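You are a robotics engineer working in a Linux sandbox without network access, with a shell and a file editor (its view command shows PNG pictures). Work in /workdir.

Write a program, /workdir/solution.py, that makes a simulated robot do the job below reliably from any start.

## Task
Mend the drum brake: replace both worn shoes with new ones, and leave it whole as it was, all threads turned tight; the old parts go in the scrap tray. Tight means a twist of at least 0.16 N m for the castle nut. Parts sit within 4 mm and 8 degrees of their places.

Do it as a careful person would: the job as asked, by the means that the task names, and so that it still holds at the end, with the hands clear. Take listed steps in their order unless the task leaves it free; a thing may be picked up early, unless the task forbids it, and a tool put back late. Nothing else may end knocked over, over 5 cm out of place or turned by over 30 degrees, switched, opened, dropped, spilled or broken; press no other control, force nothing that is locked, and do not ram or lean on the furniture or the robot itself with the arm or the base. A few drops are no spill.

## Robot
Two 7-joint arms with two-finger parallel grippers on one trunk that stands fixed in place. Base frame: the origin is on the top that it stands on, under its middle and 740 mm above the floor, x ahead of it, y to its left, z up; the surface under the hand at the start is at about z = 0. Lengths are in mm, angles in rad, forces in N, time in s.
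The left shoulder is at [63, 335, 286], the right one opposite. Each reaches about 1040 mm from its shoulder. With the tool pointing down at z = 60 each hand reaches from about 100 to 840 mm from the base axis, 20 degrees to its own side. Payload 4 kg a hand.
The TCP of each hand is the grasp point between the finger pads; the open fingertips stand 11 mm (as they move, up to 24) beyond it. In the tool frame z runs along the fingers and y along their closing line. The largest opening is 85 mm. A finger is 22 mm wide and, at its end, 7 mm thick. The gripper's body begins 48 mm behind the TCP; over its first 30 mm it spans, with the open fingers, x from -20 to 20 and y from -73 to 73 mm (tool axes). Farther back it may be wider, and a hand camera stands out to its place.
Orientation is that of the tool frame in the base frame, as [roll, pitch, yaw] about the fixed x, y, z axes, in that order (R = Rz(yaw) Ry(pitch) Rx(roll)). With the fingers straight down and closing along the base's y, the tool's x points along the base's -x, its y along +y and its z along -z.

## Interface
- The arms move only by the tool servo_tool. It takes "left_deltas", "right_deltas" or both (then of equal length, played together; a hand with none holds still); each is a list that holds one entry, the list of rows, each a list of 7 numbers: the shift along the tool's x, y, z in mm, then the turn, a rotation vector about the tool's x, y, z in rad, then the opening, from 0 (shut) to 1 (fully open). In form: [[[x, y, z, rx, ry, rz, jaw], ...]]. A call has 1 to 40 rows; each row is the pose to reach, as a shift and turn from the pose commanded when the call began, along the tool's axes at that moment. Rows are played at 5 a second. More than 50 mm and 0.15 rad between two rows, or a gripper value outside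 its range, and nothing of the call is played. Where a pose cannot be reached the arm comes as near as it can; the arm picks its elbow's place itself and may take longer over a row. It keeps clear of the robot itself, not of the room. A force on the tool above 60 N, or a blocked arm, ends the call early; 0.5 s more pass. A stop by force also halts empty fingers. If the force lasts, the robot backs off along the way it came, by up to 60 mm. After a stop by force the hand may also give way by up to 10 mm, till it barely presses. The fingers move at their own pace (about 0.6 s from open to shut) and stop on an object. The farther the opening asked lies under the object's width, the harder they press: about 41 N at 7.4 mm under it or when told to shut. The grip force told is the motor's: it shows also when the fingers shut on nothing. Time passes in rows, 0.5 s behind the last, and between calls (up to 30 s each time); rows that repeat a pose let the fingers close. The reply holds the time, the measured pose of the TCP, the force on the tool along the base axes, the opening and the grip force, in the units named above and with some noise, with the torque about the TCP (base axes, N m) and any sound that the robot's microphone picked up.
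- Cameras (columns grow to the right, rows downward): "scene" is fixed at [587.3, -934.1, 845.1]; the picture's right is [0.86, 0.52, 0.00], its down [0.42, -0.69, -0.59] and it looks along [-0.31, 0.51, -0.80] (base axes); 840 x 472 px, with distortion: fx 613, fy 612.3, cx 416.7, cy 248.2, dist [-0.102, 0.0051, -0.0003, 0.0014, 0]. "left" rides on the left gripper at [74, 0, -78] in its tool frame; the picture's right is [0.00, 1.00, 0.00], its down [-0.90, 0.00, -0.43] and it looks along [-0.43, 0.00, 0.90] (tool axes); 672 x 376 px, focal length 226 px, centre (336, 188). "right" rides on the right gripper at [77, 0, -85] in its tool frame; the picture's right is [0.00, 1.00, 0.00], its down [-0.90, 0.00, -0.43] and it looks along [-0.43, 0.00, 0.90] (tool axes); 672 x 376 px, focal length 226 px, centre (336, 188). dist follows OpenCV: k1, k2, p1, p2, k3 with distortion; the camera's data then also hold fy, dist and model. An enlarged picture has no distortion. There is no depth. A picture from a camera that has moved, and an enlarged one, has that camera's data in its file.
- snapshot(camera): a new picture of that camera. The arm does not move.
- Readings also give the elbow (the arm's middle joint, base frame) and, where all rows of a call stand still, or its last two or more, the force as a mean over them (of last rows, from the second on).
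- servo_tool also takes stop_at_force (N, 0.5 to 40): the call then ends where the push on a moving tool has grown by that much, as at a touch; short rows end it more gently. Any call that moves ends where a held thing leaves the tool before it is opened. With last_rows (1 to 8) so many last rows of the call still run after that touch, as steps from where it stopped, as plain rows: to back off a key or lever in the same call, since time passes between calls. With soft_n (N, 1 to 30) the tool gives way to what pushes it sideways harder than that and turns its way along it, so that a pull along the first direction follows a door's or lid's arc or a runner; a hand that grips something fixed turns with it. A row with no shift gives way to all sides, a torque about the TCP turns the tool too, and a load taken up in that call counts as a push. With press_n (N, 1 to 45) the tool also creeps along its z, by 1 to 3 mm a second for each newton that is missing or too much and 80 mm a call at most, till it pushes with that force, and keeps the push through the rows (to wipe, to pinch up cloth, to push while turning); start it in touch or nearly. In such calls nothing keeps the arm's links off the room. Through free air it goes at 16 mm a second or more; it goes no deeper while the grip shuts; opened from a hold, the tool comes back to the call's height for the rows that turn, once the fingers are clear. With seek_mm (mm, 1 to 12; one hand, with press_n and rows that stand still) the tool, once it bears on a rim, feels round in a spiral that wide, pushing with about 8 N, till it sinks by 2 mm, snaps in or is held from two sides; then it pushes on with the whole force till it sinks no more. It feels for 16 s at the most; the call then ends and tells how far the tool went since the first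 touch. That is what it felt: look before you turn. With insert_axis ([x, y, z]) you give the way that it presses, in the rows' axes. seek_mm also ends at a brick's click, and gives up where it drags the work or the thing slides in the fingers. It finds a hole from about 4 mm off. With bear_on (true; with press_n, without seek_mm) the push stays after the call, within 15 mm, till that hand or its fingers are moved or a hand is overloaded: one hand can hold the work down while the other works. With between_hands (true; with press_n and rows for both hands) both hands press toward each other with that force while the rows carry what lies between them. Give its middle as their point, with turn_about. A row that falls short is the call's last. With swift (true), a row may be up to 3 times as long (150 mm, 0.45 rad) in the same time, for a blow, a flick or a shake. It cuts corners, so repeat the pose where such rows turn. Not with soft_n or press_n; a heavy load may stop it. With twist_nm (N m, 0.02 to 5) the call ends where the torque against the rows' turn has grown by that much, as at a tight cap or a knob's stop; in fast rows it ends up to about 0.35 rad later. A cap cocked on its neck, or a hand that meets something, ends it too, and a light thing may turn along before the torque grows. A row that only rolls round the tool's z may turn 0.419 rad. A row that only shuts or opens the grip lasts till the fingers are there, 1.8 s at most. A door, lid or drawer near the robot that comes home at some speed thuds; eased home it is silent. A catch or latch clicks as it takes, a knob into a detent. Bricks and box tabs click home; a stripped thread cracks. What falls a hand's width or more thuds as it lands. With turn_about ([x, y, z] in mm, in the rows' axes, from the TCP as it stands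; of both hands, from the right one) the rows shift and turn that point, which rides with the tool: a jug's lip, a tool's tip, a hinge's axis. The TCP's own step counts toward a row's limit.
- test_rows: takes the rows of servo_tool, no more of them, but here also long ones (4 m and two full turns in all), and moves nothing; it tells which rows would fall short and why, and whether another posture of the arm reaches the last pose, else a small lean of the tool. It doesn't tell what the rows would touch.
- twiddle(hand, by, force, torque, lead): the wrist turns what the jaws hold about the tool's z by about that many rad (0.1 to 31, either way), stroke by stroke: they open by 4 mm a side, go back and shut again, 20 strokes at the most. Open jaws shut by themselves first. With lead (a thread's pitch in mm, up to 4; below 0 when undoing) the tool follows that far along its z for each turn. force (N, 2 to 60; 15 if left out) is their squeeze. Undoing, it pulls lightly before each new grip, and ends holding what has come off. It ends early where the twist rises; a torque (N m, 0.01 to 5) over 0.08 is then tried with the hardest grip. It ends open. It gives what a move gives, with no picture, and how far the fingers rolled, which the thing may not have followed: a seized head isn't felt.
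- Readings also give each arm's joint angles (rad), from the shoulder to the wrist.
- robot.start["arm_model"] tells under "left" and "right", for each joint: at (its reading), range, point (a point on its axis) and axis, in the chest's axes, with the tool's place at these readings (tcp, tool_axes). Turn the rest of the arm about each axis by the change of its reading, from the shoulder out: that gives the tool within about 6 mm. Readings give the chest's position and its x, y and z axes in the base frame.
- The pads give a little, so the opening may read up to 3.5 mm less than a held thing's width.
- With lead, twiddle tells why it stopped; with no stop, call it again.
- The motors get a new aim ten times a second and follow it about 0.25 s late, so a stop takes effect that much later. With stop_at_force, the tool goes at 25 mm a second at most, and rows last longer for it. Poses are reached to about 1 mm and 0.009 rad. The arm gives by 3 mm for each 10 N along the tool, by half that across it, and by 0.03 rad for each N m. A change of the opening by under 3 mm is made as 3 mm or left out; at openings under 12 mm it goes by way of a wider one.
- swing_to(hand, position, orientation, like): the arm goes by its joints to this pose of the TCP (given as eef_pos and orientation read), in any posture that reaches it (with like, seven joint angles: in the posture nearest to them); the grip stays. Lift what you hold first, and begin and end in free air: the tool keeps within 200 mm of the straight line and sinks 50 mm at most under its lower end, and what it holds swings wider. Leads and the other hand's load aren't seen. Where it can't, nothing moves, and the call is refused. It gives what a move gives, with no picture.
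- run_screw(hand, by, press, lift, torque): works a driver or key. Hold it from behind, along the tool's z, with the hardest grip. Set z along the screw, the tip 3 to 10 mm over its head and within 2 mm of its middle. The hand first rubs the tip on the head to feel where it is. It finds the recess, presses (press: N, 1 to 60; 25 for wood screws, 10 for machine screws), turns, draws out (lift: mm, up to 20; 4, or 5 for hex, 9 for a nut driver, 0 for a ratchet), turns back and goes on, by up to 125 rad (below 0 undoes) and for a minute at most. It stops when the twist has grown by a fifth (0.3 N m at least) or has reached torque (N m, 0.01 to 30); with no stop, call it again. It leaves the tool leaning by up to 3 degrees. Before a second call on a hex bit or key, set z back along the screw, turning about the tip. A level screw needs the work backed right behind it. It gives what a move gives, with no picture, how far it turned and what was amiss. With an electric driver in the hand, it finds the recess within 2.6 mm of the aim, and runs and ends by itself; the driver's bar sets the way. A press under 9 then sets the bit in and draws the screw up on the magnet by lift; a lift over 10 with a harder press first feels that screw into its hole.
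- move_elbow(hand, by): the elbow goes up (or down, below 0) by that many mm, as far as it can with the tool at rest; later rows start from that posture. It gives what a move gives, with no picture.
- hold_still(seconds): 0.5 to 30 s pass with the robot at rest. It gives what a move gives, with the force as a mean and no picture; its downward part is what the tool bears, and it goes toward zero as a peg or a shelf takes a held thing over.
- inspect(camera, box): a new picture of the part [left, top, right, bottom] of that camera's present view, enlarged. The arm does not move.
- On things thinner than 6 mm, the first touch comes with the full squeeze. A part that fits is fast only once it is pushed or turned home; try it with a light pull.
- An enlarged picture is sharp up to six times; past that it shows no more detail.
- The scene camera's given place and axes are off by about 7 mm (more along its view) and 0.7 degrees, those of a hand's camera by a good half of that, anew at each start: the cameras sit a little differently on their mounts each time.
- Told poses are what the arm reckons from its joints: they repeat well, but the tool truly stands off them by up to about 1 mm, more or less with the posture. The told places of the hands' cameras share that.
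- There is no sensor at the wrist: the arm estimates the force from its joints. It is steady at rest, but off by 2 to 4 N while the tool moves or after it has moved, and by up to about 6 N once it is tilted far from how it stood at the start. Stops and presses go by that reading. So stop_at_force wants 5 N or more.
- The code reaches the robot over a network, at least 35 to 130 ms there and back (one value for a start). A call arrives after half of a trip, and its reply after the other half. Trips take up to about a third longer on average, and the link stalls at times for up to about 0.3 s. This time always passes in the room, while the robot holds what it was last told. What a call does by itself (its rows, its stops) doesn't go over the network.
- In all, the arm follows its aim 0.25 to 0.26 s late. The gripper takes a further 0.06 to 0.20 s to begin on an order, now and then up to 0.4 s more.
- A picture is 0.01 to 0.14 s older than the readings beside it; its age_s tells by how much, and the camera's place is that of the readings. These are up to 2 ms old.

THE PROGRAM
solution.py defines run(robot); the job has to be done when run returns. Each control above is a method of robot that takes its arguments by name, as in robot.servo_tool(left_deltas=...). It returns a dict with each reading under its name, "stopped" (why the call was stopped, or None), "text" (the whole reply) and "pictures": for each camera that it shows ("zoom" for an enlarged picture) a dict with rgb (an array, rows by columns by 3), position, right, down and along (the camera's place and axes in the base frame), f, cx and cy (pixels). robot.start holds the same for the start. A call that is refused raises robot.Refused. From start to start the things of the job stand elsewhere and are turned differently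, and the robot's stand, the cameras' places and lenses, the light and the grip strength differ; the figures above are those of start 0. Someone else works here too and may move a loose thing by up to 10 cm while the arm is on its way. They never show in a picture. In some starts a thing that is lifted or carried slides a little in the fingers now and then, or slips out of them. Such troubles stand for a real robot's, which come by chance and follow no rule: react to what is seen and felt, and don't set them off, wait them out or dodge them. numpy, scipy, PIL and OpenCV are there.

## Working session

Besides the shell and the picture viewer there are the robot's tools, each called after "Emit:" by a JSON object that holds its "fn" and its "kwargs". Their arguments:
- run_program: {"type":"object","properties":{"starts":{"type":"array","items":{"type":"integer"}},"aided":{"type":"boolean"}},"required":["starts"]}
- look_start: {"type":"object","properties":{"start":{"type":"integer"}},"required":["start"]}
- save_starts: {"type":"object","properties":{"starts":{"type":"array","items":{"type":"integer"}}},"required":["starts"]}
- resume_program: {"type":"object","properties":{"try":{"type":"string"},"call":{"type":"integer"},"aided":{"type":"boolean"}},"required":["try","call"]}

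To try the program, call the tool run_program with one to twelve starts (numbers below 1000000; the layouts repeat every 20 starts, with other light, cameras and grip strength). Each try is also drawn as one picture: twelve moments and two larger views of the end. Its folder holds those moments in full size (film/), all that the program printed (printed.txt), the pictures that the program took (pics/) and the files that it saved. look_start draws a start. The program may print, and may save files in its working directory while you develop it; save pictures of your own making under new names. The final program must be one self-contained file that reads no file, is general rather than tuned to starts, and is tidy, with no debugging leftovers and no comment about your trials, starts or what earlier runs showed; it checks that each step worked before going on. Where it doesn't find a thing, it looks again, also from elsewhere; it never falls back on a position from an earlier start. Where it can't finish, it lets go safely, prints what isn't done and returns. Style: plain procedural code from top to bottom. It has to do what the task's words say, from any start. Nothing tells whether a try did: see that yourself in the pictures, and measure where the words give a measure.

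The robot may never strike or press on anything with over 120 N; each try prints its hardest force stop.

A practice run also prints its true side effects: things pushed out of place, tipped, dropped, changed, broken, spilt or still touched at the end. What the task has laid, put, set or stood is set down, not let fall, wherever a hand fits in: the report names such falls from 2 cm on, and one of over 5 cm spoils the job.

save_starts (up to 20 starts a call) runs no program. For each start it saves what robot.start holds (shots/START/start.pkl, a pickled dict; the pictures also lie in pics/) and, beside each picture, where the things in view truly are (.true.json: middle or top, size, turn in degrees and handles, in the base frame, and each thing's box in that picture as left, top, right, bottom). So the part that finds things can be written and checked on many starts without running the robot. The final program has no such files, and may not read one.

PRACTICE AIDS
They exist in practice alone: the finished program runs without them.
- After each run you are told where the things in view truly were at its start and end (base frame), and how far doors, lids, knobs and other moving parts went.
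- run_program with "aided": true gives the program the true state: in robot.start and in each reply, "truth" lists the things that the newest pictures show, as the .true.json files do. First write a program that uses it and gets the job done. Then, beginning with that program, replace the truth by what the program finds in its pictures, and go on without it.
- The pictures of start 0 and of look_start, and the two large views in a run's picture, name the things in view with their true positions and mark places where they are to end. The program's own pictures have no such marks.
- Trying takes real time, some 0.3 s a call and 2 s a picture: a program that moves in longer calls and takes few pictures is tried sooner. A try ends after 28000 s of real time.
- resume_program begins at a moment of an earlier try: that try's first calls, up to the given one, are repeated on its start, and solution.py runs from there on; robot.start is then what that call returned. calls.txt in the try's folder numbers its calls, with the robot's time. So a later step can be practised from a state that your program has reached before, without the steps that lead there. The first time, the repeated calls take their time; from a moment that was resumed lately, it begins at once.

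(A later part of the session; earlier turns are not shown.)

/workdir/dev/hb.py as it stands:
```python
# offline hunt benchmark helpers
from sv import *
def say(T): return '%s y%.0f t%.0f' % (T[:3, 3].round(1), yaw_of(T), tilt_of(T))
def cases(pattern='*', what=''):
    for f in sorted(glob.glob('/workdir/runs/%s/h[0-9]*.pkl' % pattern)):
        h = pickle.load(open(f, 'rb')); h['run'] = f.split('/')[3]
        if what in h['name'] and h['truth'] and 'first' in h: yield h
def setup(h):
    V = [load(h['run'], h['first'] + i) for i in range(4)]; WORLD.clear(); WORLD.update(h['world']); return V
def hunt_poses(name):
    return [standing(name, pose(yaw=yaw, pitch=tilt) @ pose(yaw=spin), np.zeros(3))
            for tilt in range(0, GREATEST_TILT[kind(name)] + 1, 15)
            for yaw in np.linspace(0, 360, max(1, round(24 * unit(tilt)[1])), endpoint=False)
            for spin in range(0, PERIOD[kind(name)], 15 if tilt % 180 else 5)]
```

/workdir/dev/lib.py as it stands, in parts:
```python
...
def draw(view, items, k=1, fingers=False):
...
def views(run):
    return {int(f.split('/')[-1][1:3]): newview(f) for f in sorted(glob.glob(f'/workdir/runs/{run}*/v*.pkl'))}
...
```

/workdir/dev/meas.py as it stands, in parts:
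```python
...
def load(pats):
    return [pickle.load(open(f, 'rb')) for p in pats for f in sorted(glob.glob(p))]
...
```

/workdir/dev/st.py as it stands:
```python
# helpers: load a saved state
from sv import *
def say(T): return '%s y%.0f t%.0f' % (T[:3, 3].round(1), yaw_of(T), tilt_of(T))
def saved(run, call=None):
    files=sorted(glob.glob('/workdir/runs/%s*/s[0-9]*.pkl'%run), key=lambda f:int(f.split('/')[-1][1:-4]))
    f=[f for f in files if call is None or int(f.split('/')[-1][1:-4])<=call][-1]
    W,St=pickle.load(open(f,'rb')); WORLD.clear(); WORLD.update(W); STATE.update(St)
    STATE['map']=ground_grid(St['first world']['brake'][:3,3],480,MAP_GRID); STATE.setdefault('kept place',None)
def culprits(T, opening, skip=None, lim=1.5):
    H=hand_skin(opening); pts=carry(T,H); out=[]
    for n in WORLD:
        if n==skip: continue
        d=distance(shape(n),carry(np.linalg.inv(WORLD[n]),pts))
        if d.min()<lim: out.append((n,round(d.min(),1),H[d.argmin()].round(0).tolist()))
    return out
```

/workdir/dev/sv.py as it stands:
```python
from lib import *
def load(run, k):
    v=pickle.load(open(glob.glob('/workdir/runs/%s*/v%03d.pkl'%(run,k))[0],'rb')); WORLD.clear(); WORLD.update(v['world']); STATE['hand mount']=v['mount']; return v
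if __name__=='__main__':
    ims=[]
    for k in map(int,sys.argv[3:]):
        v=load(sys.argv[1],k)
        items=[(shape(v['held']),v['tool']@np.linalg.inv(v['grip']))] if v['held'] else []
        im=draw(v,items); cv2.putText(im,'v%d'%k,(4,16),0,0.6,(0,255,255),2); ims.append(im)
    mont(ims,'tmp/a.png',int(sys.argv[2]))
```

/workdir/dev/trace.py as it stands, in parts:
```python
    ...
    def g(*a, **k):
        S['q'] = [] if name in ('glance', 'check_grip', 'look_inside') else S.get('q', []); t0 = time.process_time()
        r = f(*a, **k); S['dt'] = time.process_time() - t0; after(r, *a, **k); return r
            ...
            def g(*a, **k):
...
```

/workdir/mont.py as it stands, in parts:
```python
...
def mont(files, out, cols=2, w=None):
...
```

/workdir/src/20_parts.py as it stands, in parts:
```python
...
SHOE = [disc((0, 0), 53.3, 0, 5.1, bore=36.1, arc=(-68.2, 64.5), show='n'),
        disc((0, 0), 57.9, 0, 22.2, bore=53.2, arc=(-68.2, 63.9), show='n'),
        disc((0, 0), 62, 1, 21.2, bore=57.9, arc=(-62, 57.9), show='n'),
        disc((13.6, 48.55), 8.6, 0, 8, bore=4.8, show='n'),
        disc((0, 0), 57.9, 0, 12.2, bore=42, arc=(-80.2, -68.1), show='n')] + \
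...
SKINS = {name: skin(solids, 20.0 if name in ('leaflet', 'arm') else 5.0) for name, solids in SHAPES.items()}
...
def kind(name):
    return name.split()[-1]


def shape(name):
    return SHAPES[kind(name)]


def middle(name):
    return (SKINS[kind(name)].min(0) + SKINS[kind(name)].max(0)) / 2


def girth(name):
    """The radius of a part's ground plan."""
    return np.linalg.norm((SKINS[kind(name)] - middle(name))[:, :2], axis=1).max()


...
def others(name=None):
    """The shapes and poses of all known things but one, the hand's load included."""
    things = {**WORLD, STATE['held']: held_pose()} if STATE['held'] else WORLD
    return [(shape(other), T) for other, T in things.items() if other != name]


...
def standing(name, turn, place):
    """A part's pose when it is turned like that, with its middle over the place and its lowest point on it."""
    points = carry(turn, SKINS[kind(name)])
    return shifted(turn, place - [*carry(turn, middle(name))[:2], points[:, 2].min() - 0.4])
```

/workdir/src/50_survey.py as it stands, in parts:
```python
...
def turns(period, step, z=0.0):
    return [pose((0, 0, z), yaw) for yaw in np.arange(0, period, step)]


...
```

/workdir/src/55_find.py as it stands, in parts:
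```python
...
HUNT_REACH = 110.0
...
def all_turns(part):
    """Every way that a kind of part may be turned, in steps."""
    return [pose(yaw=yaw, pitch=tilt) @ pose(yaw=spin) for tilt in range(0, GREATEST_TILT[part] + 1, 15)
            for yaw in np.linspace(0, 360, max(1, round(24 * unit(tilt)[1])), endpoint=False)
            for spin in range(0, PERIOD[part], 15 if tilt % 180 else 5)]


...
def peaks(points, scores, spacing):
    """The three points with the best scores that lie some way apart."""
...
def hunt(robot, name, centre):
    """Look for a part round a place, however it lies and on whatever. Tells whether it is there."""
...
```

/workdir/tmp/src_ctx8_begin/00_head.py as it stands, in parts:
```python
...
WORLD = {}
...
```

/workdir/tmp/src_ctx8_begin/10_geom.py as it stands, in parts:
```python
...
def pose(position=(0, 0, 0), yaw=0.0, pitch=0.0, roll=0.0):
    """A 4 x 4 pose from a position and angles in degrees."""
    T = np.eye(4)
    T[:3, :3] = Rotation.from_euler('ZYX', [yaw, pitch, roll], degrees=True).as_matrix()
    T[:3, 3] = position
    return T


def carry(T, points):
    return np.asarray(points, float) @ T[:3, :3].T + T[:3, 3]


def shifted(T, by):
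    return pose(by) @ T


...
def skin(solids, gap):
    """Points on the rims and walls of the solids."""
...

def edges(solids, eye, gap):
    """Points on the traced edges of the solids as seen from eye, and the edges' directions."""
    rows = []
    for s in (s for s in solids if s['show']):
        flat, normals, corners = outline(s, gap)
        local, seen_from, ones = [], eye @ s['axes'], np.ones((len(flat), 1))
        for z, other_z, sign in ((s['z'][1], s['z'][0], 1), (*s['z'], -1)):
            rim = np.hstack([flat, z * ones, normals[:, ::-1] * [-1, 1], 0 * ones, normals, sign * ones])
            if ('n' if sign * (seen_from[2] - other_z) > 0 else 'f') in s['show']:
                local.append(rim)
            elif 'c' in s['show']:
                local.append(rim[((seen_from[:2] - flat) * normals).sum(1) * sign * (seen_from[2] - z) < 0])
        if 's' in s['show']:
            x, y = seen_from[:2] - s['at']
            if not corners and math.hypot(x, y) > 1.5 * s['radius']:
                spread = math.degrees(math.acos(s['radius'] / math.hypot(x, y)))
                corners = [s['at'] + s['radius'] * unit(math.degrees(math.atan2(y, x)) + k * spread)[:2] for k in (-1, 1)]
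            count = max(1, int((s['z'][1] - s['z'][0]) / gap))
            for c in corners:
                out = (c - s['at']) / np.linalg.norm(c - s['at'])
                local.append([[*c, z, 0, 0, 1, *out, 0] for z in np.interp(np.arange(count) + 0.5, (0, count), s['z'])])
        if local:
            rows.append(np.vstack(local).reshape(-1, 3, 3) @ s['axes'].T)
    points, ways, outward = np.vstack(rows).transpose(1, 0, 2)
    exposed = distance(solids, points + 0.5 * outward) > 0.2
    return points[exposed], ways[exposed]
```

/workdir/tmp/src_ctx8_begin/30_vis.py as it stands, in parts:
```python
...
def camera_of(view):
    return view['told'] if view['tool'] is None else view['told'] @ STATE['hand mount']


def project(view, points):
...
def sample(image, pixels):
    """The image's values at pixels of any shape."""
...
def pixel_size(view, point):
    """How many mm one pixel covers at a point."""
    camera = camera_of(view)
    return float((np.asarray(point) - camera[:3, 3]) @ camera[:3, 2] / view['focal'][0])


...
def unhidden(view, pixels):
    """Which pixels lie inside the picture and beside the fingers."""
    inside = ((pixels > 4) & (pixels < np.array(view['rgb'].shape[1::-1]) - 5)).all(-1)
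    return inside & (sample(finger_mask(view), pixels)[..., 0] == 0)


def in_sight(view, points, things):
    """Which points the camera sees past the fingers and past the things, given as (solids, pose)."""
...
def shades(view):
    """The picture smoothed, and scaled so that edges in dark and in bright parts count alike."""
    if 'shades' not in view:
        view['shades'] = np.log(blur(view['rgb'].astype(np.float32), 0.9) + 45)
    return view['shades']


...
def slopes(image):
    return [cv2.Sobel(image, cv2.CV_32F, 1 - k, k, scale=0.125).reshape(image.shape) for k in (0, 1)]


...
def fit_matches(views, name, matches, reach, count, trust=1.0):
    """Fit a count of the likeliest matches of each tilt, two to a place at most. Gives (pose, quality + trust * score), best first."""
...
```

View /workdir/tmp/a.png

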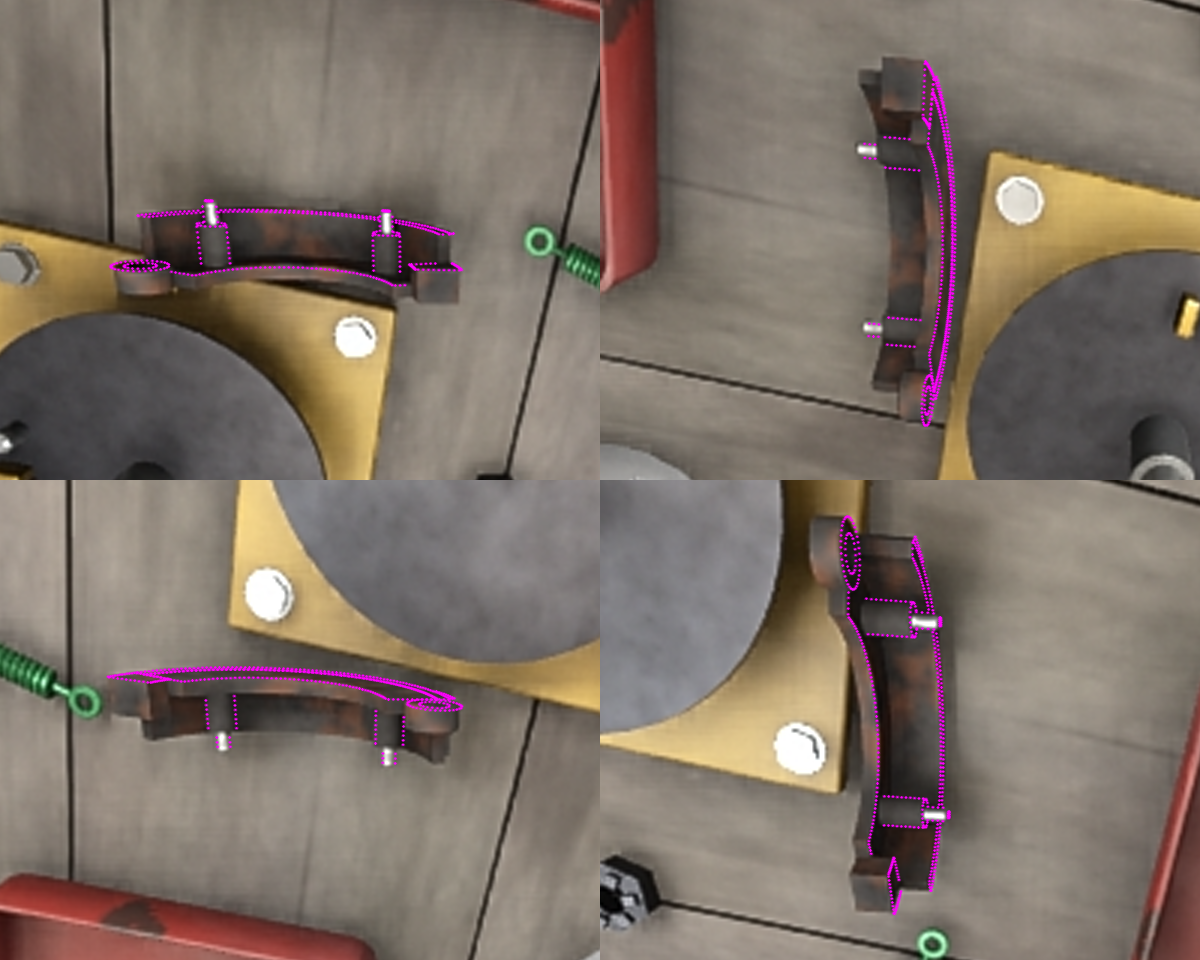

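```bash
cd /workdir && cp -r src tmp/src_ctx9_begin && cat > dev/r3.py <<'EOF'
# add the unaided rocker cases to the hunt benchmark
from st import *
for run,k,c,centre in (('030_start217',27,(257,-291.6,29),(266,-282,72)),('030_start217',47,(257,-291.6,29),(281,-262,5)),('030_start219',34,(243,-300,28),None)):
    v=load(run,k); name='first worn shoe' if 'first worn shoe' in WORLD else None
    print(run,k,[(n,say(T)) for n,T in WORLD.items() if 'worn' in n])
EOF
python3 dev/r3.py; grep -n "HUNT\|identify\|held thing" runs/030_start217/log.txt runs/030_start219/log.txt | cut -c1-200 | head -24; python3 - <<'EOF'
import sys; sys.path.insert(0,'/workdir/dev')
from hb import *
for h in cases('*','shoe'): print(h['run'],h['first'],h['name'],h['centre'].round(),h['truth']['centre'],h['truth']['tilt'],h['result'] is not False)
EOF
```

```text
030_start217 27 [('second worn shoe', '[ 296.4 -395.7   45. ] y-45 t0'), ('first worn shoe', '[ 289.7 -305.2   58.4] y136 t0')]
030_start217 47 [('second worn shoe', '[ 296.4 -395.7   45. ] y-45 t0'), ('first worn shoe', '[ 289.7 -305.2   58.4] y136 t0')]
030_start219 34 [('second worn shoe', '[ 296.6 -395.3   45. ] y-45 t0'), ('first worn shoe', '[ 297.8 -335.8   62.7] y136 t0')]
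runs/030_start217/log.txt:43:125  506     ! stopped in row 11 (right hand): the held thing left the tool; the commanded pose is now th [] [264.1, -254.3, 93.4]
runs/030_start217/log.txt:48:147  588     identify [ 301.8 -387.4   34.4] y56.6 t172.0 q 0.44 v31 29s
runs/030_start217/log.txt:51:155  633     identify [ 342.5 -328.    11.2] y120.5 t83.7 q 0.28 v35 34s
runs/030_start217/log.txt:54:163  680     identify [ 158.4 -247.4   60.7] y-109.9 t131.1 q 0.19 v39 34s
runs/030_start217/log.txt:56:163  680   HUNT first worn shoe [ 266. -282.   72.] False [ 289.7 -305.2   58.4] y135.7 t0.4 .07 0.07 0.04 0.04 v42 148s 
runs/030_start217/log.txt:61:189  800     identify [ 292.2 -386.3    9. ] y117.5 t2.8 q 0.36 v51 31s
runs/030_start217/log.txt:64:197  847     identify [ 341.5 -330.6    8.2] y-56.6 t85.7 q 0.25 v55 46s
runs/030_start217/log.txt:67:205  894     identify [ 298.5 -365.9   11.7] y65.0 t136.2 q 0.32 v59 36s
runs/030_start217/log.txt:69:205  894   HUNT first worn shoe [ 281. -262.    5.] False [ 289.7 -305.2   58.4] y135.7 t0.4 .13 0.14 0.12 0.14 v62 154s 
runs/030_start217/log.txt:74:223  993     identify [ 371.1 -568.9   67. ] y169.7 t142.0 q 0.26 v67 39s
runs/030_start217/log.txt:77:231 1039     identify [ 458.3 -592.5   22.9] y165.8 t147.2 q 0.18 v71 34s
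runs/030_start217/log.txt:79:231 1039   HUNT first worn shoe [ 417. -622.    5.] False [ 289.7 -305.2   58.4] y135.7 t0.4 .11 0.14 0.09 0.10 v74 109s 
runs/030_start217/log.txt:84:250 1141     identify [ 136.1 -244.2   58.9] y162.0 t120.0 q 0.27 v79 40s
runs/030_start217/log.txt:87:258 1190     identify [ 289.2 -383.8   28.4] y124.8 t166.8 q 0.23 v83 31s
runs/030_start217/log.txt:90:266 1238     identify [ 167.2 -214.7   -4.1] y-83.8 t38.6 q 0.16 v87 36s
runs/030_start217/log.txt:92:266 1238   HUNT first worn shoe [ 211. -334.    5.] False [ 289.7 -305.2   58.4] y135.7 t0.4 .12 0.11 0.06 0.06 v90 149s 
runs/030_start217/log.txt:96:282 1333     identify [ 272.2 -407.    19.2] y-144.6 t144.2 q 0.30 v95 33s
runs/030_start217/log.txt:99:290 1379     identify [ 237.8 -433.1   67.3] y153.7 t103.5 q 0.26 v99 39s
runs/030_start217/log.txt:102:298 1425     identify [ 230.4 -429.8   -4.6] y98.1 t87.2 q 0.24 v103 38s
runs/030_start217/log.txt:104:298 1425   HUNT first worn shoe [ 297. -396.    0.] False [ 289.7 -305.2   58.4] y135.7 t0.4 17 0.17 0.14 0.12 v106 156s 
runs/030_start217/log.txt:109:316 1524     identify [ 574.2 -699.8   -9.9] y99.0 t78.3 q 0.28 v111 37s
runs/030_start217/log.txt:113:325 1572     identify [ 550.  -688.2   63.6] y-58.6 t98.9 q 0.27 v115 35s
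runs/030_start217/log.txt:116:333 1618     identify [ 562.5 -688.5    2.9] y179.9 t101.1 q 0.22 v119 39s
runs/030_start217/log.txt:118:333 1618   HUNT first worn shoe [ 489. -589.   -0.] False [ 289.7 -305.2   58.4] y135.7 t0.4 11 0.11 0.10 0.10 v122 150s 
023_start44 49 first worn shoe [ 195. -167.    0.] [189, -159, 18] 0 True
023_start44 99 first worn shoe [ 160. -139.    0.] [189, -159, 18] 0 True
025_start117 46 second worn shoe [ 398. -408.   82.] [392.0, -498.0, 13.0] 168 False
028_start121 70 first worn shoe [ 393. -350.   97.] [323.0, -342.0, 28.0] 90 False
028_start121 92 first worn shoe [ 323. -341.   29.] [323.0, -342.0, 28.0] 90 False
028_start121 115 first worn shoe [392. -71.  31.] [379.0, -70.0, 13.0] 168 True
028_start121 131 second worn shoe [ 390. -490.  102.] [394.0, -492.0, 59.0] 0 True
028_start128 91 second worn shoe [ 512. -499.   54.] [470.0, -481.0, 14.0] 0 True
028_start128 103 first worn shoe [ 348. -426.  153.] [311.0, -284.0, 19.0] 9 False
028_start128 123 first worn shoe [ 351. -304.    5.] [311.0, -284.0, 19.0] 9 True
028_start128 296 first new shoe [ 470. -551.   14.] [477.0, -555.0, 14.0] 0 True
028_start128 306 first new shoe [ 391. -513.   73.] [402.0, -523.0, 14.0] 0 True
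028_start128 319 second new shoe [ 309. -573.   14.] [300.0, -580.0, 14.0] 0 True
028_start138 100 first worn shoe [ 273. -372.  123.] [255.0, -380.0, 59.0] 0 True
028_start138 126 second worn shoe [ 322. -378.  153.] [390.0, -433.0, 22.0] 21 True
028_start138 152 first new shoe [ 365. -437.  111.] [416.0, -463.0, 14.0] 0 True
```

```bash
cd /workdir && sed -n '40,75p' runs/030_start219/log.txt | cut -c1-170 | grep -v fits; cat > dev/r3.py <<'EOF'
from st import *
for run,k,c,centre in (('030_start217',27,(257,-291.6,29),(266,-282,72)),('030_start217',47,(257,-291.6,29),(281,-262,5)),('030_start217',75,(257,-291.6,29),(211,-334,5)),('030_start217',91,(257,-291.6,29),(297,-396,5))):
    v=load(run,k); name='first worn shoe'
    pickle.dump(dict(name=name,centre=np.array(centre,float),first=k,last=k+3,truth=dict(centre=list(c),tilt=90,yaw=0),world=dict(WORLD),result=None),open('runs/%s/h%03d.pkl'%(run,k),'wb'))
EOF
python3 dev/r3.py
```

```text
118  510   take second spring True w 11.9 z 150
121  517   grip [ 0.7  0.1 -0.2] [-0.3  0.  -1.3] q 0.32 0.58 0.60 0.55 v30 w 11.9 
123  522   bring 0.3 F [-0.7  1.3  0.9]
127  529   glance second spring True [ 202.2 -491.8    5.8] y-59.6 t0.0 q 0.85 0.86 0.84 0.86 v31 
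127  529 plan first worn shoe to [ 215.4 -195.2    4.4] y134.9 t0.0 G [ 54. -19.  35.] [ 0.06  0.3  -0.95]  post [308.  26.] [322. -16.] tight 1.7 0.0 1s
129  535   glance first worn shoe True [ 297.5 -395.4   45. ] y135.4 t0.0 q 0.84 0.84 0.87 0.87 v32 
134  547   take first worn shoe True w 9.9 z 109
135  549     ! stopped in row 9 (right hand): the held thing left the tool; the commanded pose is now the [] [272.4, -285.0, 98.0]
137  553   glance first worn shoe False [ 297.8 -335.8   62.7] y135.5 t0.2 q 0.16 0.15 0.16 0.19 v33 
146  572     places [[342.0, -341.0, 45.0], [337.0, -322.0, 33.0], [353.0, -339.0, 39.0]] 50s
158  630     identify [ 353.2 -338.1   15.9] y117.2 t81.8 q 0.27 v38 36s
158  630   examine first worn shoe False 
166  676     identify [ 358.8 -317.7    4.4] y107.7 t77.9 q 0.25 v42 36s
166  676   examine first worn shoe False 
174  722     identify [ 372.2 -318.    12. ] y-100.9 t110.8 q 0.30 v46 35s
174  722   examine first worn shoe False 
174  722   HUNT first worn shoe [ 274. -312.   76.] False [ 297.8 -335.8   62.7] y135.5 t0.2 .14 0.15 0.08 0.08 v49 158s 
184  776   changed [[263.0, -286.0], [333.0, -574.0], [275.0, -658.0]]
192  794     places [[351.0, -313.0, 40.0], [324.0, -322.0, 44.0], [335.0, -326.0, 48.0]] 43s
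193  826     !  ['right hand out of reach, approached as far as the arm can: row 1'] [220.1, -223.1, 212.0]
200  841     !  ['right hand out of reach, approached as far as the arm can: row 1'] [360.3, -361.8, 166.3]
202  846     identify [ 349.2 -338.4   14.4] y89.3 t107.6 q 0.27 v58 45s
202  846   examine first worn shoe False 
210  892     identify [ 348.  -320.4   11.5] y134.1 t91.1 q 0.28 v62 41s
210  892   examine first worn shoe False 
218  937     identify [ 350.5 -296.2   16.4] y-92.4 t111.2 q 0.29 v66 40s
218  937   examine first worn shoe False 
218  937   HUNT first worn shoe [ 263. -286.    5.] False [ 297.8 -335.8   62.7] y135.5 t0.2 .15 0.15 0.08 0.08 v69 169s 
```

```bash
cd /workdir && cat > dev/r3.py <<'EOF'
from st import *
for run,k,c,centre in (('030_start219',34,(243,-300,28),(274,-312,76)),('030_start219',54,(243,-300,28),(263,-286,5))):
    v=load(run,k); name='first worn shoe'
    pickle.dump(dict(name=name,centre=np.array(centre,float),first=k,last=k+3,truth=dict(centre=list(c),tilt=90,yaw=0),world=dict(WORLD),result=None),open('runs/%s/h%03d.pkl'%(run,k),'wb'))
EOF
python3 dev/r3.py
cat > dev/r4.py <<'EOF'
# stage-1 benchmark, two processes: python3 dev/r4.py pattern kind [patch]
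from hb import *
import multiprocessing as mp
if len(sys.argv)>3: exec(open(sys.argv[3]).read(), hunt.__globals__)
cv2.setNumThreads(1)
def one(h):
    c=np.array(h['truth']['centre']); V=setup(h); name=h['name']; centre=h['centre']*[1,1,0]; t0=time.time(); g=hunt.__globals__; out={}
    known = np.vstack([carry(T, SKINS[kind(other)]) for other, T in WORLD.items() if other not in (name, 'arm', 'leaflet')])
    top=known[np.linalg.norm((known - centre)[:, :2], axis=1) < HUNT_REACH + girth(name),2].max(initial=0)
    fm=g['fit_matches']
    def spy(views,name,matches,*a):
        out['m']=matches; out['f']=fm(views,name,matches,*a); return out['f']
    g['fit_matches']=spy; P=g['likely_places'](V,name,centre,top); g['fit_matches']=fm
    d=lambda T: np.linalg.norm(carry(T,middle(name))-c)
    extra=''
    if out: extra='spot true %.2f false %.2f; fit true %.2f false %.2f'%(max([s for s,T in out['m'] if d(T)<10]+[0]),max([s for s,T in out['m'] if d(T)>20]+[0]),max([s for T,s in out['f'] if d(T)<10]+[0]),max([s for T,s in out['f'] if d(T)>20]+[0]))
    print(h['run'],h['first'],name,'t',h['truth']['tilt'],'%.0fs'%(time.time()-t0),'places',[round(np.linalg.norm(p-c)) for p in P],extra,flush=True)
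if __name__=='__main__':
    L=[];seen=set()
    for h in cases(sys.argv[1],sys.argv[2]):
        c=np.array(h['truth']['centre']); key=(h['run'],h['name'],tuple((c/40).round()),tuple((h['centre']/40).round()))
        if key in seen or np.abs(c-h['centre'])[:2].max()>105: continue
        seen.add(key); L.append(h)
    with mp.Pool(2) as p: p.map(one,L,1)
EOF
OMP_NUM_THREADS=1 OPENBLAS_NUM_THREADS=1 python3 dev/r4.py '*' shoe
```

```text
023_start44 49 first worn shoe t 0 37s places [1, 66, 66] spot true 0.44 false 0.44; fit true 1.17 false 0.84
023_start44 99 first worn shoe t 0 38s places [1, 104, 101] spot true 0.39 false 0.45; fit true 1.15 false 0.78
028_start121 70 first worn shoe t 90 43s places [69, 70, 87] spot true 0.36 false 0.45; fit true 0.00 false 0.88
025_start117 46 second worn shoe t 168 46s places [146, 106, 110] spot true 0.30 false 0.46; fit true 0.00 false 0.81
028_start121 115 first worn shoe t 168 32s places [133, 6, 112] spot true 0.35 false 0.46; fit true 0.89 false 1.03
028_start121 92 first worn shoe t 90 44s places [49, 56, 58] spot true 0.37 false 0.42; fit true 0.00 false 0.89
028_start128 91 second worn shoe t 0 38s places [3, 101, 107] spot true 0.37 false 0.44; fit true 1.03 false 0.77
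028_start121 131 second worn shoe t 0 50s places [1, 35, 103] spot true 0.37 false 0.43; fit true 1.03 false 0.80
028_start128 296 first new shoe t 0 39s places [2, 130, 120] spot true 0.43 false 0.44; fit true 1.19 false 0.88
028_start128 123 first worn shoe t 9 46s places [2, 129, 127] spot true 0.30 false 0.44; fit true 0.89 false 0.76
028_start128 306 first new shoe t 0 49s places [2, 99, 21] spot true 0.47 false 0.43; fit true 1.25 false 0.84
028_start128 319 second new shoe t 0 48s places [1, 13, 100] spot true 0.45 false 0.42; fit true 1.18 false 0.77
028_start138 100 first worn shoe t 0 49s places [1, 138, 121] spot true 0.36 false 0.40; fit true 1.17 false 0.83
028_start138 126 second worn shoe t 21 52s places [134, 2, 16] spot true 0.31 false 0.42; fit true 1.07 false 1.14
030_start217 27 first worn shoe t 90 48s places [88, 88, 92] spot true 0.35 false 0.42; fit true 0.00 false 1.29
028_start138 152 first new shoe t 0 54s places [1, 14, 25] spot true 0.45 false 0.39; fit true 1.32 false 0.82
030_start217 47 first worn shoe t 90 45s places [117, 178, 99] spot true 0.30 false 0.42; fit true 0.00 false 0.75
030_start217 75 first worn shoe t 90 46s places [154, 94, 161] spot true 0.34 false 0.46; fit true 0.00 false 0.92
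030_start217 91 first worn shoe t 90 45s places [149, 157, 146] spot true 0.36 false 0.45; fit true 0.00 false 0.74
030_start219 34 first worn shoe t 90 45s places [123, 108, 117] spot true 0.35 false 0.45; fit true 0.00 false 0.88
030_start219 54 first worn shoe t 90 42s places [120, 90, 116] spot true 0.35 false 0.45; fit true 0.00 false 0.92
```

```bash
cd /workdir && cat > dev/r5.py <<'EOF'
from hb import *
def tophat(v,centre):
    s=shades(v).mean(-1); px=pixel_size(v,centre)
    K=lambda d: cv2.getStructuringElement(cv2.MORPH_ELLIPSE,(int(d/px/2)*2+1,)*2)
    s=cv2.morphologyEx(s,cv2.MORPH_CLOSE,K(4))
    return cv2.morphologyEx(s,cv2.MORPH_CLOSE,K(45))-s
ims=[]
for run,k in (('025_start117',46),('028_start121',115),('028_start128',306),('028_start138',100),('028_start138',126),('028_start138',152),('030_start219',34),('028_start128',123)):
    h=pickle.load(open('runs/%s/h%03d.pkl'%(run,k),'rb')); V=setup(h); c=np.array(h['truth']['centre']); v=V[1]
    u=project(v,c).astype(int)
    crop=lambda im: cv2.copyMakeBorder(im,150,150,150,150,0)[u[1]+30:u[1]+270,u[0]:u[0]+300]
    ims+= [crop(v['rgb'][...,::-1]), crop(cv2.cvtColor((tophat(v,c)*400).clip(0,255).astype(np.uint8),cv2.COLOR_GRAY2BGR))]
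mont(ims,'tmp/a.png',4)
EOF
python3 dev/r5.py
```

```text
Traceback (most recent call last):
  File "/workdir/dev/r5.py", line 9, in <module>
    h=pickle.load(open('runs/%s/h%03d.pkl'%(run,k),'rb')); V=setup(h); c=np.array(h['truth']['centre']); v=V[1]
                                                             ~~~~~^^^
  File "/workdir/dev/hb.py", line 9, in setup
    V = [load(h['run'], h['first'] + i) for i in range(4)]; WORLD.clear(); WORLD.update(h['world']); return V
              ~^^^^^^^
KeyError: 'run'
```

View /workdir/tmp/a.png

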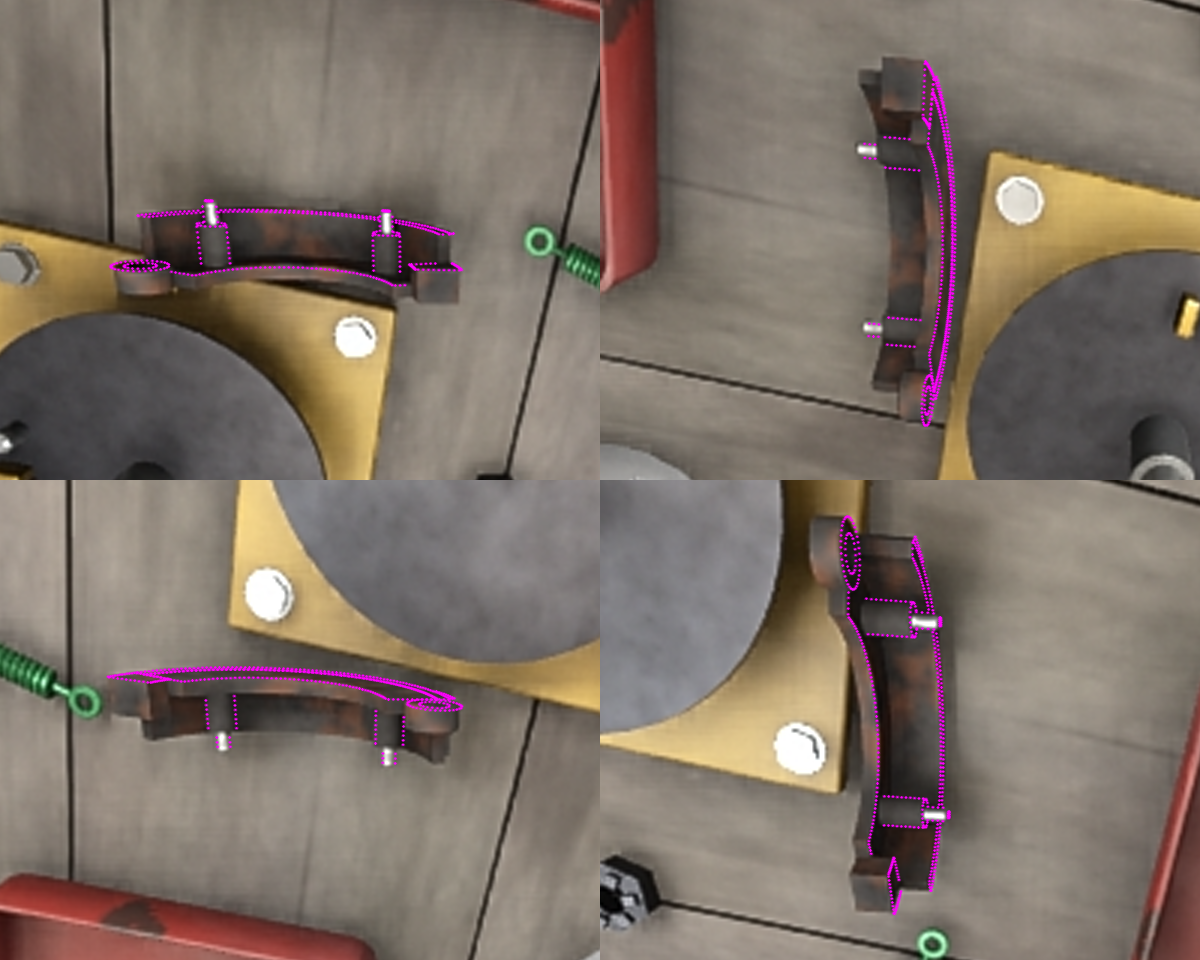

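```bash
cd /workdir && sed -i "s/'rb')); V=setup(h)/'rb')); h['run']=run; V=setup(h)/" dev/r5.py && python3 dev/r5.py
```

```text
(no output)
```

View /workdir/tmp/a.png

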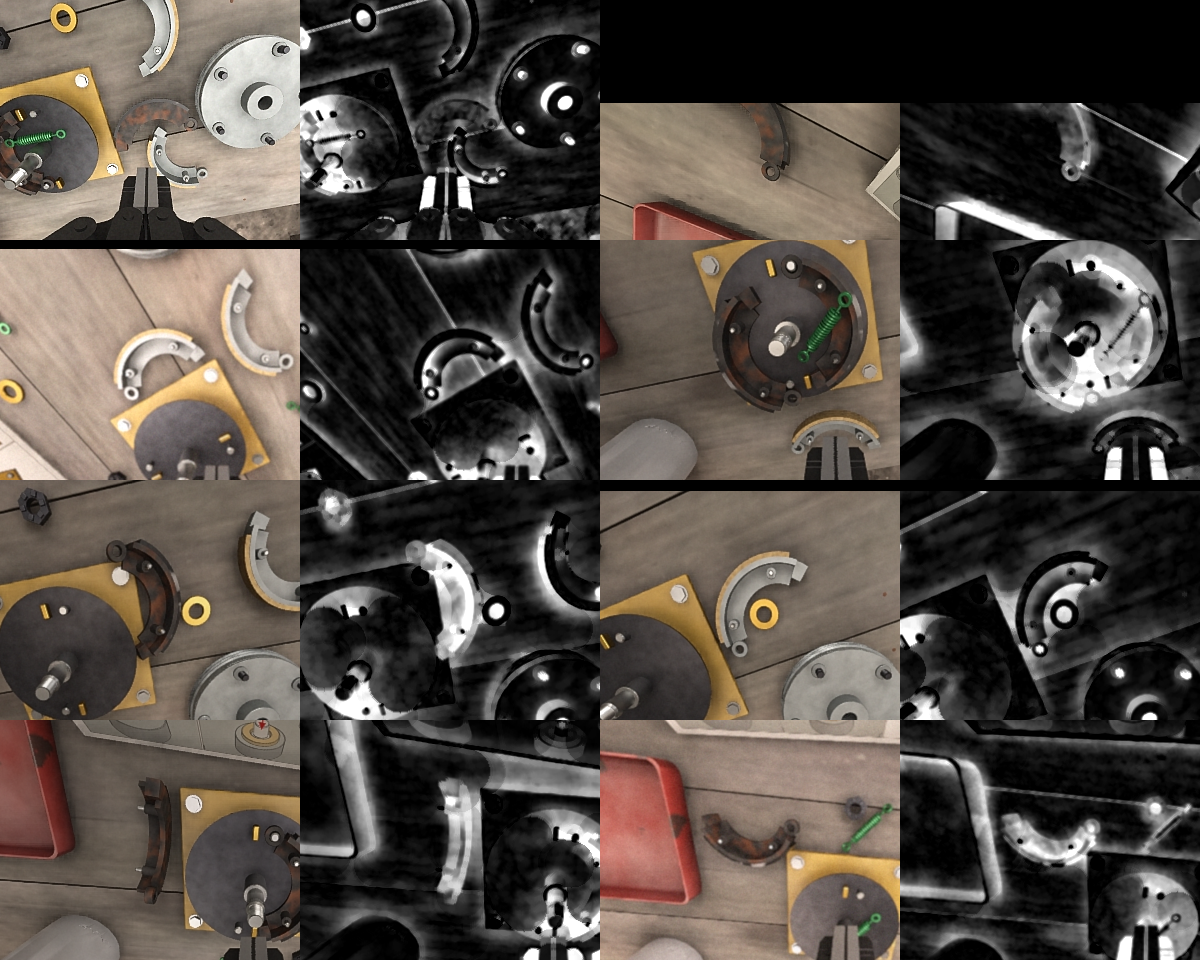

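```bash
cd /workdir && cat > tmp/pA.py <<'EOF'
import inspect as _i
_src=open('/workdir/src/10_geom.py').read(); _a=_src.index('def edges(')
exec(_src[_a:].replace("        for z, other_z, sign in", "        show = s['show'] + 'cs' * int(abs(seen_from[2]) < 0.6 * np.linalg.norm(seen_from))\n        for z, other_z, sign in").replace("in s['show']:", "in show:"))
def unexplained(view, skip):
    mask = np.ones(view['rgb'].shape[:2], np.uint8)
    for solids, T in others(skip):
        solids = [dict(s, show='nfs') for s in solids]
        points = carry(T, edges(solids, carry(np.linalg.inv(T), camera_of(view)[:3, 3]), 2)[0])
        points = points[unhidden(view, project(view, points))]
        points = points[in_sight(view, points, [(solids, T)])] if len(points) else points
        for pixel in project(view, points).astype(int).tolist():
            cv2.circle(mask, pixel, 2, 0, -1)
    return mask
def edge_field(views, points):
    total, count = 0, 0
    for view in views:
        pixels = project(view, points)
        gx, gy = slopes(sample(shades(view), pixels))
        seen = unhidden(view, pixels)
        total = total + seen * sample(view['new'], pixels)[..., 0] * ((gx + 1j * gy) ** 2).sum(-1) / ((gx * gx + gy * gy).sum(-1) + 0.04 ** 2)
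        count = count + seen
    return (total / np.maximum(count, min(len(views), 2))).astype(np.complex64)
_spot=spot
def spot(views, solids, poses, centre, reach, grid, rise=0.0, skip=None):
    for v in views:
        v['new']=cv2.erode(unexplained(v,skip),np.ones((3,3))).astype(np.float32)
    cv2.imwrite('/workdir/tmp/b.png',(views[1]['rgb'][...,::-1]*views[1]['new'][...,None]).astype(np.uint8))
    return _spot(views, solids, poses, centre, reach, grid, rise, skip)
EOF
OMP_NUM_THREADS=1 OPENBLAS_NUM_THREADS=1 python3 dev/r4.py '*' shoe tmp/pA.py
```

```text
023_start44 99 first worn shoe t 0 42s places [1, 14, 110] spot true 0.38 false 0.41; fit true 1.15 false 0.71
023_start44 49 first worn shoe t 0 43s places [1, 14, 15] spot true 0.43 false 0.39; fit true 1.16 false 0.67
025_start117 46 second worn shoe t 168 60s places [1, 12, 19] spot true 0.25 false 0.30; fit true 0.84 false 0.62
028_start121 70 first worn shoe t 90 60s places [14, 19, 21] spot true 0.35 false 0.35; fit true 0.68 false 0.67
028_start121 115 first worn shoe t 168 36s places [6, 129, 13] spot true 0.34 false 0.41; fit true 0.88 false 0.79
028_start121 92 first worn shoe t 90 52s places [3, 119, 25] spot true 0.36 false 0.38; fit true 0.79 false 0.67
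028_start121 131 second worn shoe t 0 51s places [30] spot true 0.27 false 0.34; fit true 0.00 false 0.73
028_start128 91 second worn shoe t 0 46s places [3, 17, 15] spot true 0.36 false 0.33; fit true 1.03 false 0.65
028_start128 296 first new shoe t 0 43s places [2, 21, 23] spot true 0.42 false 0.38; fit true 1.18 false 0.72
028_start128 123 first worn shoe t 9 57s places [2, 38, 29] spot true 0.28 false 0.33; fit true 0.88 false 0.72
028_start128 306 first new shoe t 0 59s places [2, 13, 21] spot true 0.45 false 0.36; fit true 1.23 false 0.78
028_start128 319 second new shoe t 0 61s places [1, 13, 20] spot true 0.44 false 0.36; fit true 1.17 false 0.71
028_start138 100 first worn shoe t 0 56s places [1, 28, 16] spot true 0.27 false 0.40; fit true 1.08 false 0.78
028_start138 126 second worn shoe t 21 59s places [2, 16, 14] spot true 0.28 false 0.35; fit true 1.04 false 0.78
028_start138 152 first new shoe t 0 61s places [1, 17, 16] spot true 0.43 false 0.36; fit true 1.30 false 0.88
030_start217 27 first worn shoe t 90 60s places [102] spot true 0.29 false 0.38; fit true 0.00 false 0.71
030_start217 47 first worn shoe t 90 54s places [1, 85] spot true 0.29 false 0.34; fit true 1.04 false 0.60
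030_start217 75 first worn shoe t 90 56s places [153, 151, 153] spot true 0.31 false 0.45; fit true 0.00 false 0.81
030_start217 91 first worn shoe t 90 58s places [8, 10] spot true 0.34 false 0.35; fit true 0.72 false 0.59
030_start219 34 first worn shoe t 90 55s places [13, 72, 83] spot true 0.35 false 0.37; fit true 0.49 false 0.70
Still running in the background as job /tmp/bash_jobs.1000/e0dcf2a9a9d8 (pid 6526).
```

```bash
cd /workdir && sleep 20; tail -1 /tmp/bash_jobs.1000/e0dcf2a9a9d8/stdout; python3 - <<'EOF'
import sys; sys.path.insert(0,'/workdir/dev')
from st import *
T=np.load('tmp/rocker_030_start217.npy'); print(T[2,:3], math.degrees(math.atan2(-T[2,1],-T[2,0])))
P=skin(SHOE,1.5)
for p in (165,168,171,189,192,195):
    Q=carry(pose(pitch=p),P); low=Q[:,2].min(); print(p, P[Q[:,2]<low+0.5].round(0)[[0,-1]].tolist(), np.ptp(Q[:,2]))
print(len(all_turns('shoe')))
EOF
```

```text
030_start219 54 first worn shoe t 90 56s places [91, 5] spot true 0.31 false 0.38; fit true 0.63 false 0.68
[-0.99300266  0.11719318 -0.01454205] -6.730855392607118
165 [[57.0, -12.0, 22.0], [60.0, 15.0, 21.0]] 35.22183891596659
168 [[56.0, -15.0, 22.0], [34.0, -31.0, 27.0]] 32.80072787310884
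171 [[34.0, 31.0, 27.0], [34.0, -31.0, 27.0]] 31.551549109098993
189 [[34.0, 31.0, 27.0], [34.0, -31.0, 27.0]] 31.0091336228761
192 [[34.0, 31.0, 27.0], [34.0, -31.0, 27.0]] 32.079822023893755
195 [[34.0, 31.0, 27.0], [34.0, -31.0, 27.0]] 33.15783356576325
4512
```

View /workdir/tmp/b.png

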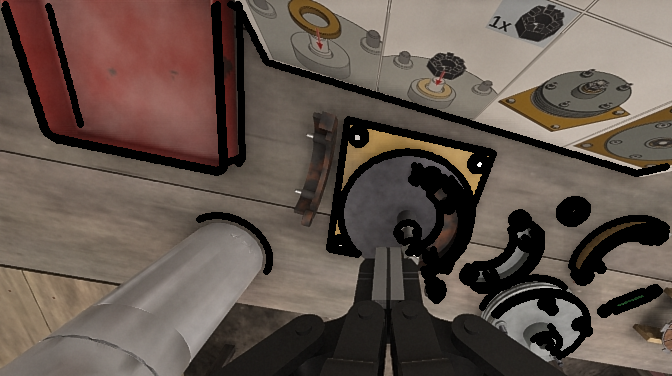

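```bash
cd /workdir && cat tmp/pA.py > tmp/pB.py && cat >> tmp/pB.py <<'EOF'
_all=all_turns
@functools.cache
def all_turns(part):
    extra=[pose(yaw=yaw)@T for T in (pose(pitch=168), pose(pitch=91)@pose(yaw=7)) for yaw in range(0,360,4)] if part=='shoe' else []
    return _all(part)+extra
EOF
OMP_NUM_THREADS=1 OPENBLAS_NUM_THREADS=1 python3 dev/r4.py '0[23][058]_start*[179]' shoe tmp/pB.py
```

```text
028_start121 70 first worn shoe t 90 64s places [14, 19, 21] spot true 0.35 false 0.35; fit true 0.68 false 0.67
025_start117 46 second worn shoe t 168 67s places [5, 19, 36] spot true 0.26 false 0.30; fit true 0.85 false 0.62
028_start121 115 first worn shoe t 168 47s places [1, 129, 13] spot true 0.36 false 0.41; fit true 1.01 false 0.79
028_start121 92 first worn shoe t 90 69s places [3, 119, 25] spot true 0.36 false 0.38; fit true 0.79 false 0.67
028_start121 131 second worn shoe t 0 67s places [30] spot true 0.27 false 0.34; fit true 0.00 false 0.73
030_start217 27 first worn shoe t 90 71s places [102] spot true 0.29 false 0.38; fit true 0.00 false 0.71
030_start217 47 first worn shoe t 90 70s places [1, 85] spot true 0.29 false 0.34; fit true 1.04 false 0.60
030_start217 75 first worn shoe t 90 61s places [153, 151, 153] spot true 0.31 false 0.45; fit true 0.00 false 0.81
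030_start217 91 first worn shoe t 90 65s places [1, 17, 20] spot true 0.34 false 0.35; fit true 1.00 false 0.59
030_start219 34 first worn shoe t 90 67s places [1, 13, 72] spot true 0.35 false 0.37; fit true 1.00 false 0.70
030_start219 54 first worn shoe t 90 65s places [1, 91] spot true 0.31 false 0.38; fit true 1.01 false 0.68
```

```bash
cd /workdir && cat > dev/r6.py <<'EOF'
from hb import *
exec(open(sys.argv[3]).read(), hunt.__globals__); g=hunt.__globals__
run,k=sys.argv[1],int(sys.argv[2])
h=pickle.load(open('runs/%s/h%03d.pkl'%(run,k),'rb')); h['run']=run; V=setup(h); c=np.array(h['truth']['centre']); name=h['name']
poses=[standing(name,T,np.zeros(3)) for T in g['all_turns']('shoe')[-90:]]
m=g['spot'](V,shape(name),poses,h['centre']*[1,1,0],110,3,100,name)
for s,T in m[:8]+[x for x in m if np.linalg.norm(carry(x[1],middle(name))-c)<10][:2]: print('%.2f'%s,say(T),carry(T,middle(name)).round(),len(g['edge_cells'](SHOE,standing(name,shifted(T,-T[:3,3]),np.zeros(3)),3)))
ims=[]
for v in V:
    im=draw(dict(v,rgb=(v['rgb']*(0.5+0.5*v['new'][...,None])).astype(np.uint8)),[(SHOE,T) for s,T in m[:1]]); ims.append(im)
mont(ims,'tmp/a.png',2)
EOF
python3 dev/r6.py 030_start217 27 tmp/pB.py
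```

```text
0.31 [ 151.4 -264.    86.8] y142 t91 [ 158. -252.   53.] 80
0.29 [ 153.1 -291.8  113.8] y150 t91 [ 158. -279.   80.] 85
0.28 [ 150.6 -296.5   77.8] y138 t91 [ 158. -285.   44.] 84
0.28 [ 163.8 -272.6   86.8] y-34 t91 [ 158. -285.   53.] 83
0.28 [ 269.9 -295.4   62.8] y-118 t91 [ 257. -291.   29.] 86
0.28 [ 158.2 -294.4  116.8] y146 t91 [ 164. -282.   83.] 83
0.27 [ 167.6 -288.    62.8] y-38 t91 [ 161. -300.   29.] 80
0.27 [ 199.8 -203.8   62.8] y54 t91 [ 212. -210.   29.] 80
0.28 [ 269.9 -295.4   62.8] y-118 t91 [ 257. -291.   29.] 86
0.27 [ 269.6 -296.3   62.8] y-122 t91 [ 257. -291.   29.] 80
```

View /workdir/tmp/a.png

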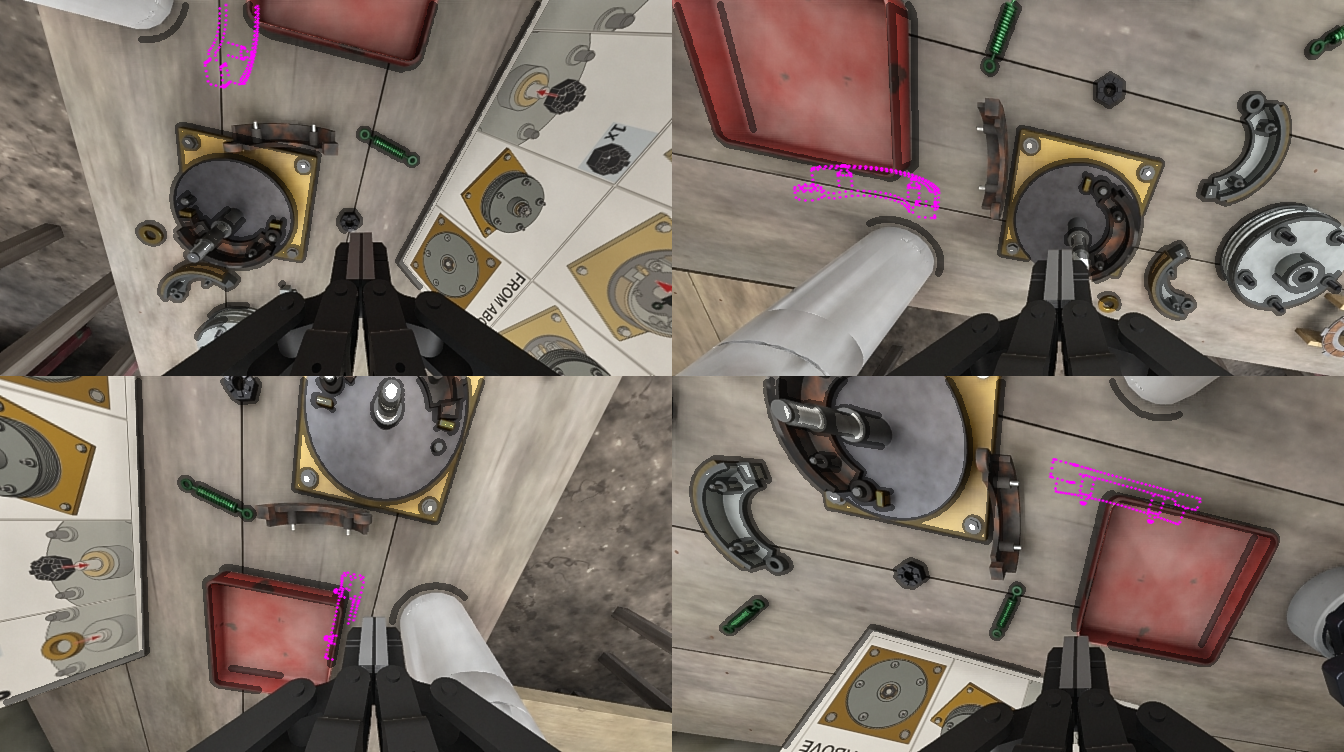

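```bash
cd /workdir && cat tmp/pB.py > tmp/pC.py && cat >> tmp/pC.py <<'EOF'
def likely_places(views, name, centre, top):
    poses = [standing(name, turn, np.zeros(3)) for turn in all_turns(kind(name))[-180:]+turns(360,4)]
    matches = spot(views, shape(name), poses, centre, HUNT_REACH, np.clip(girth(name) / 20, 1.8, 3), 0, name)
    fits = fit_matches(views, name, matches, (3, 3, 3, 9, 9, 9), 3)
    return peaks([carry(T, middle(name)) for T, _ in fits], [score - 0.6 for _, score in fits], 12)
EOF
OMP_NUM_THREADS=1 OPENBLAS_NUM_THREADS=1 python3 dev/r4.py '*' shoe tmp/pC.py
```

```text
023_start44 49 first worn shoe t 0 6s places [1, 25, 96] spot true 0.36 false 0.31; fit true 1.09 false 0.76
023_start44 99 first worn shoe t 0 7s places [8] spot true 0.34 false 0.32; fit true 0.73 false 0.45
028_start121 70 first worn shoe t 90 5s places [1] spot true 0.26 false 0.26; fit true 0.93 false 0.49
025_start117 46 second worn shoe t 168 6s places [5] spot true 0.27 false 0.22; fit true 0.85 false 0.48
028_start121 92 first worn shoe t 90 5s places [10] spot true 0.25 false 0.25; fit true 0.63 false 0.57
028_start121 115 first worn shoe t 168 6s places [1, 13, 17] spot true 0.37 false 0.29; fit true 1.02 false 0.57
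028_start121 131 second worn shoe t 0 4s places [] spot true 0.00 false 0.27; fit true 0.00 false 0.50
028_start128 91 second worn shoe t 0 6s places [3, 10, 23] spot true 0.38 false 0.29; fit true 1.05 false 0.68
028_start128 123 first worn shoe t 9 6s places [9] spot true 0.30 false 0.25; fit true 0.77 false 0.49
028_start128 296 first new shoe t 0 6s places [2, 18, 11] spot true 0.46 false 0.32; fit true 1.22 false 0.52
028_start128 306 first new shoe t 0 6s places [2, 14, 15] spot true 0.45 false 0.33; fit true 1.23 false 0.49
028_start128 319 second new shoe t 0 6s places [1, 13] spot true 0.45 false 0.29; fit true 1.18 false 0.50
028_start138 100 first worn shoe t 0 5s places [] spot true 0.00 false 0.26; fit true 0.00 false 0.49
028_start138 126 second worn shoe t 21 6s places [6, 16] spot true 0.27 false 0.26; fit true 0.86 false 0.52
028_start138 152 first new shoe t 0 6s places [1, 19] spot true 0.45 false 0.36; fit true 1.32 false 0.57
030_start217 47 first worn shoe t 90 6s places [1] spot true 0.24 false 0.24; fit true 0.99 false 0.00
030_start217 27 first worn shoe t 90 7s places [1] spot true 0.26 false 0.25; fit true 0.99 false 0.48
030_start217 75 first worn shoe t 90 5s places [141] spot true 0.26 false 0.30; fit true 0.00 false 0.63
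030_start217 91 first worn shoe t 90 6s places [1, 32] spot true 0.28 false 0.24; fit true 1.01 false 0.60
030_start219 34 first worn shoe t 90 7s places [1] spot true 0.27 false 0.24; fit true 1.00 false 0.55
030_start219 54 first worn shoe t 90 6s places [1] spot true 0.26 false 0.25; fit true 1.02 false 0.50
```

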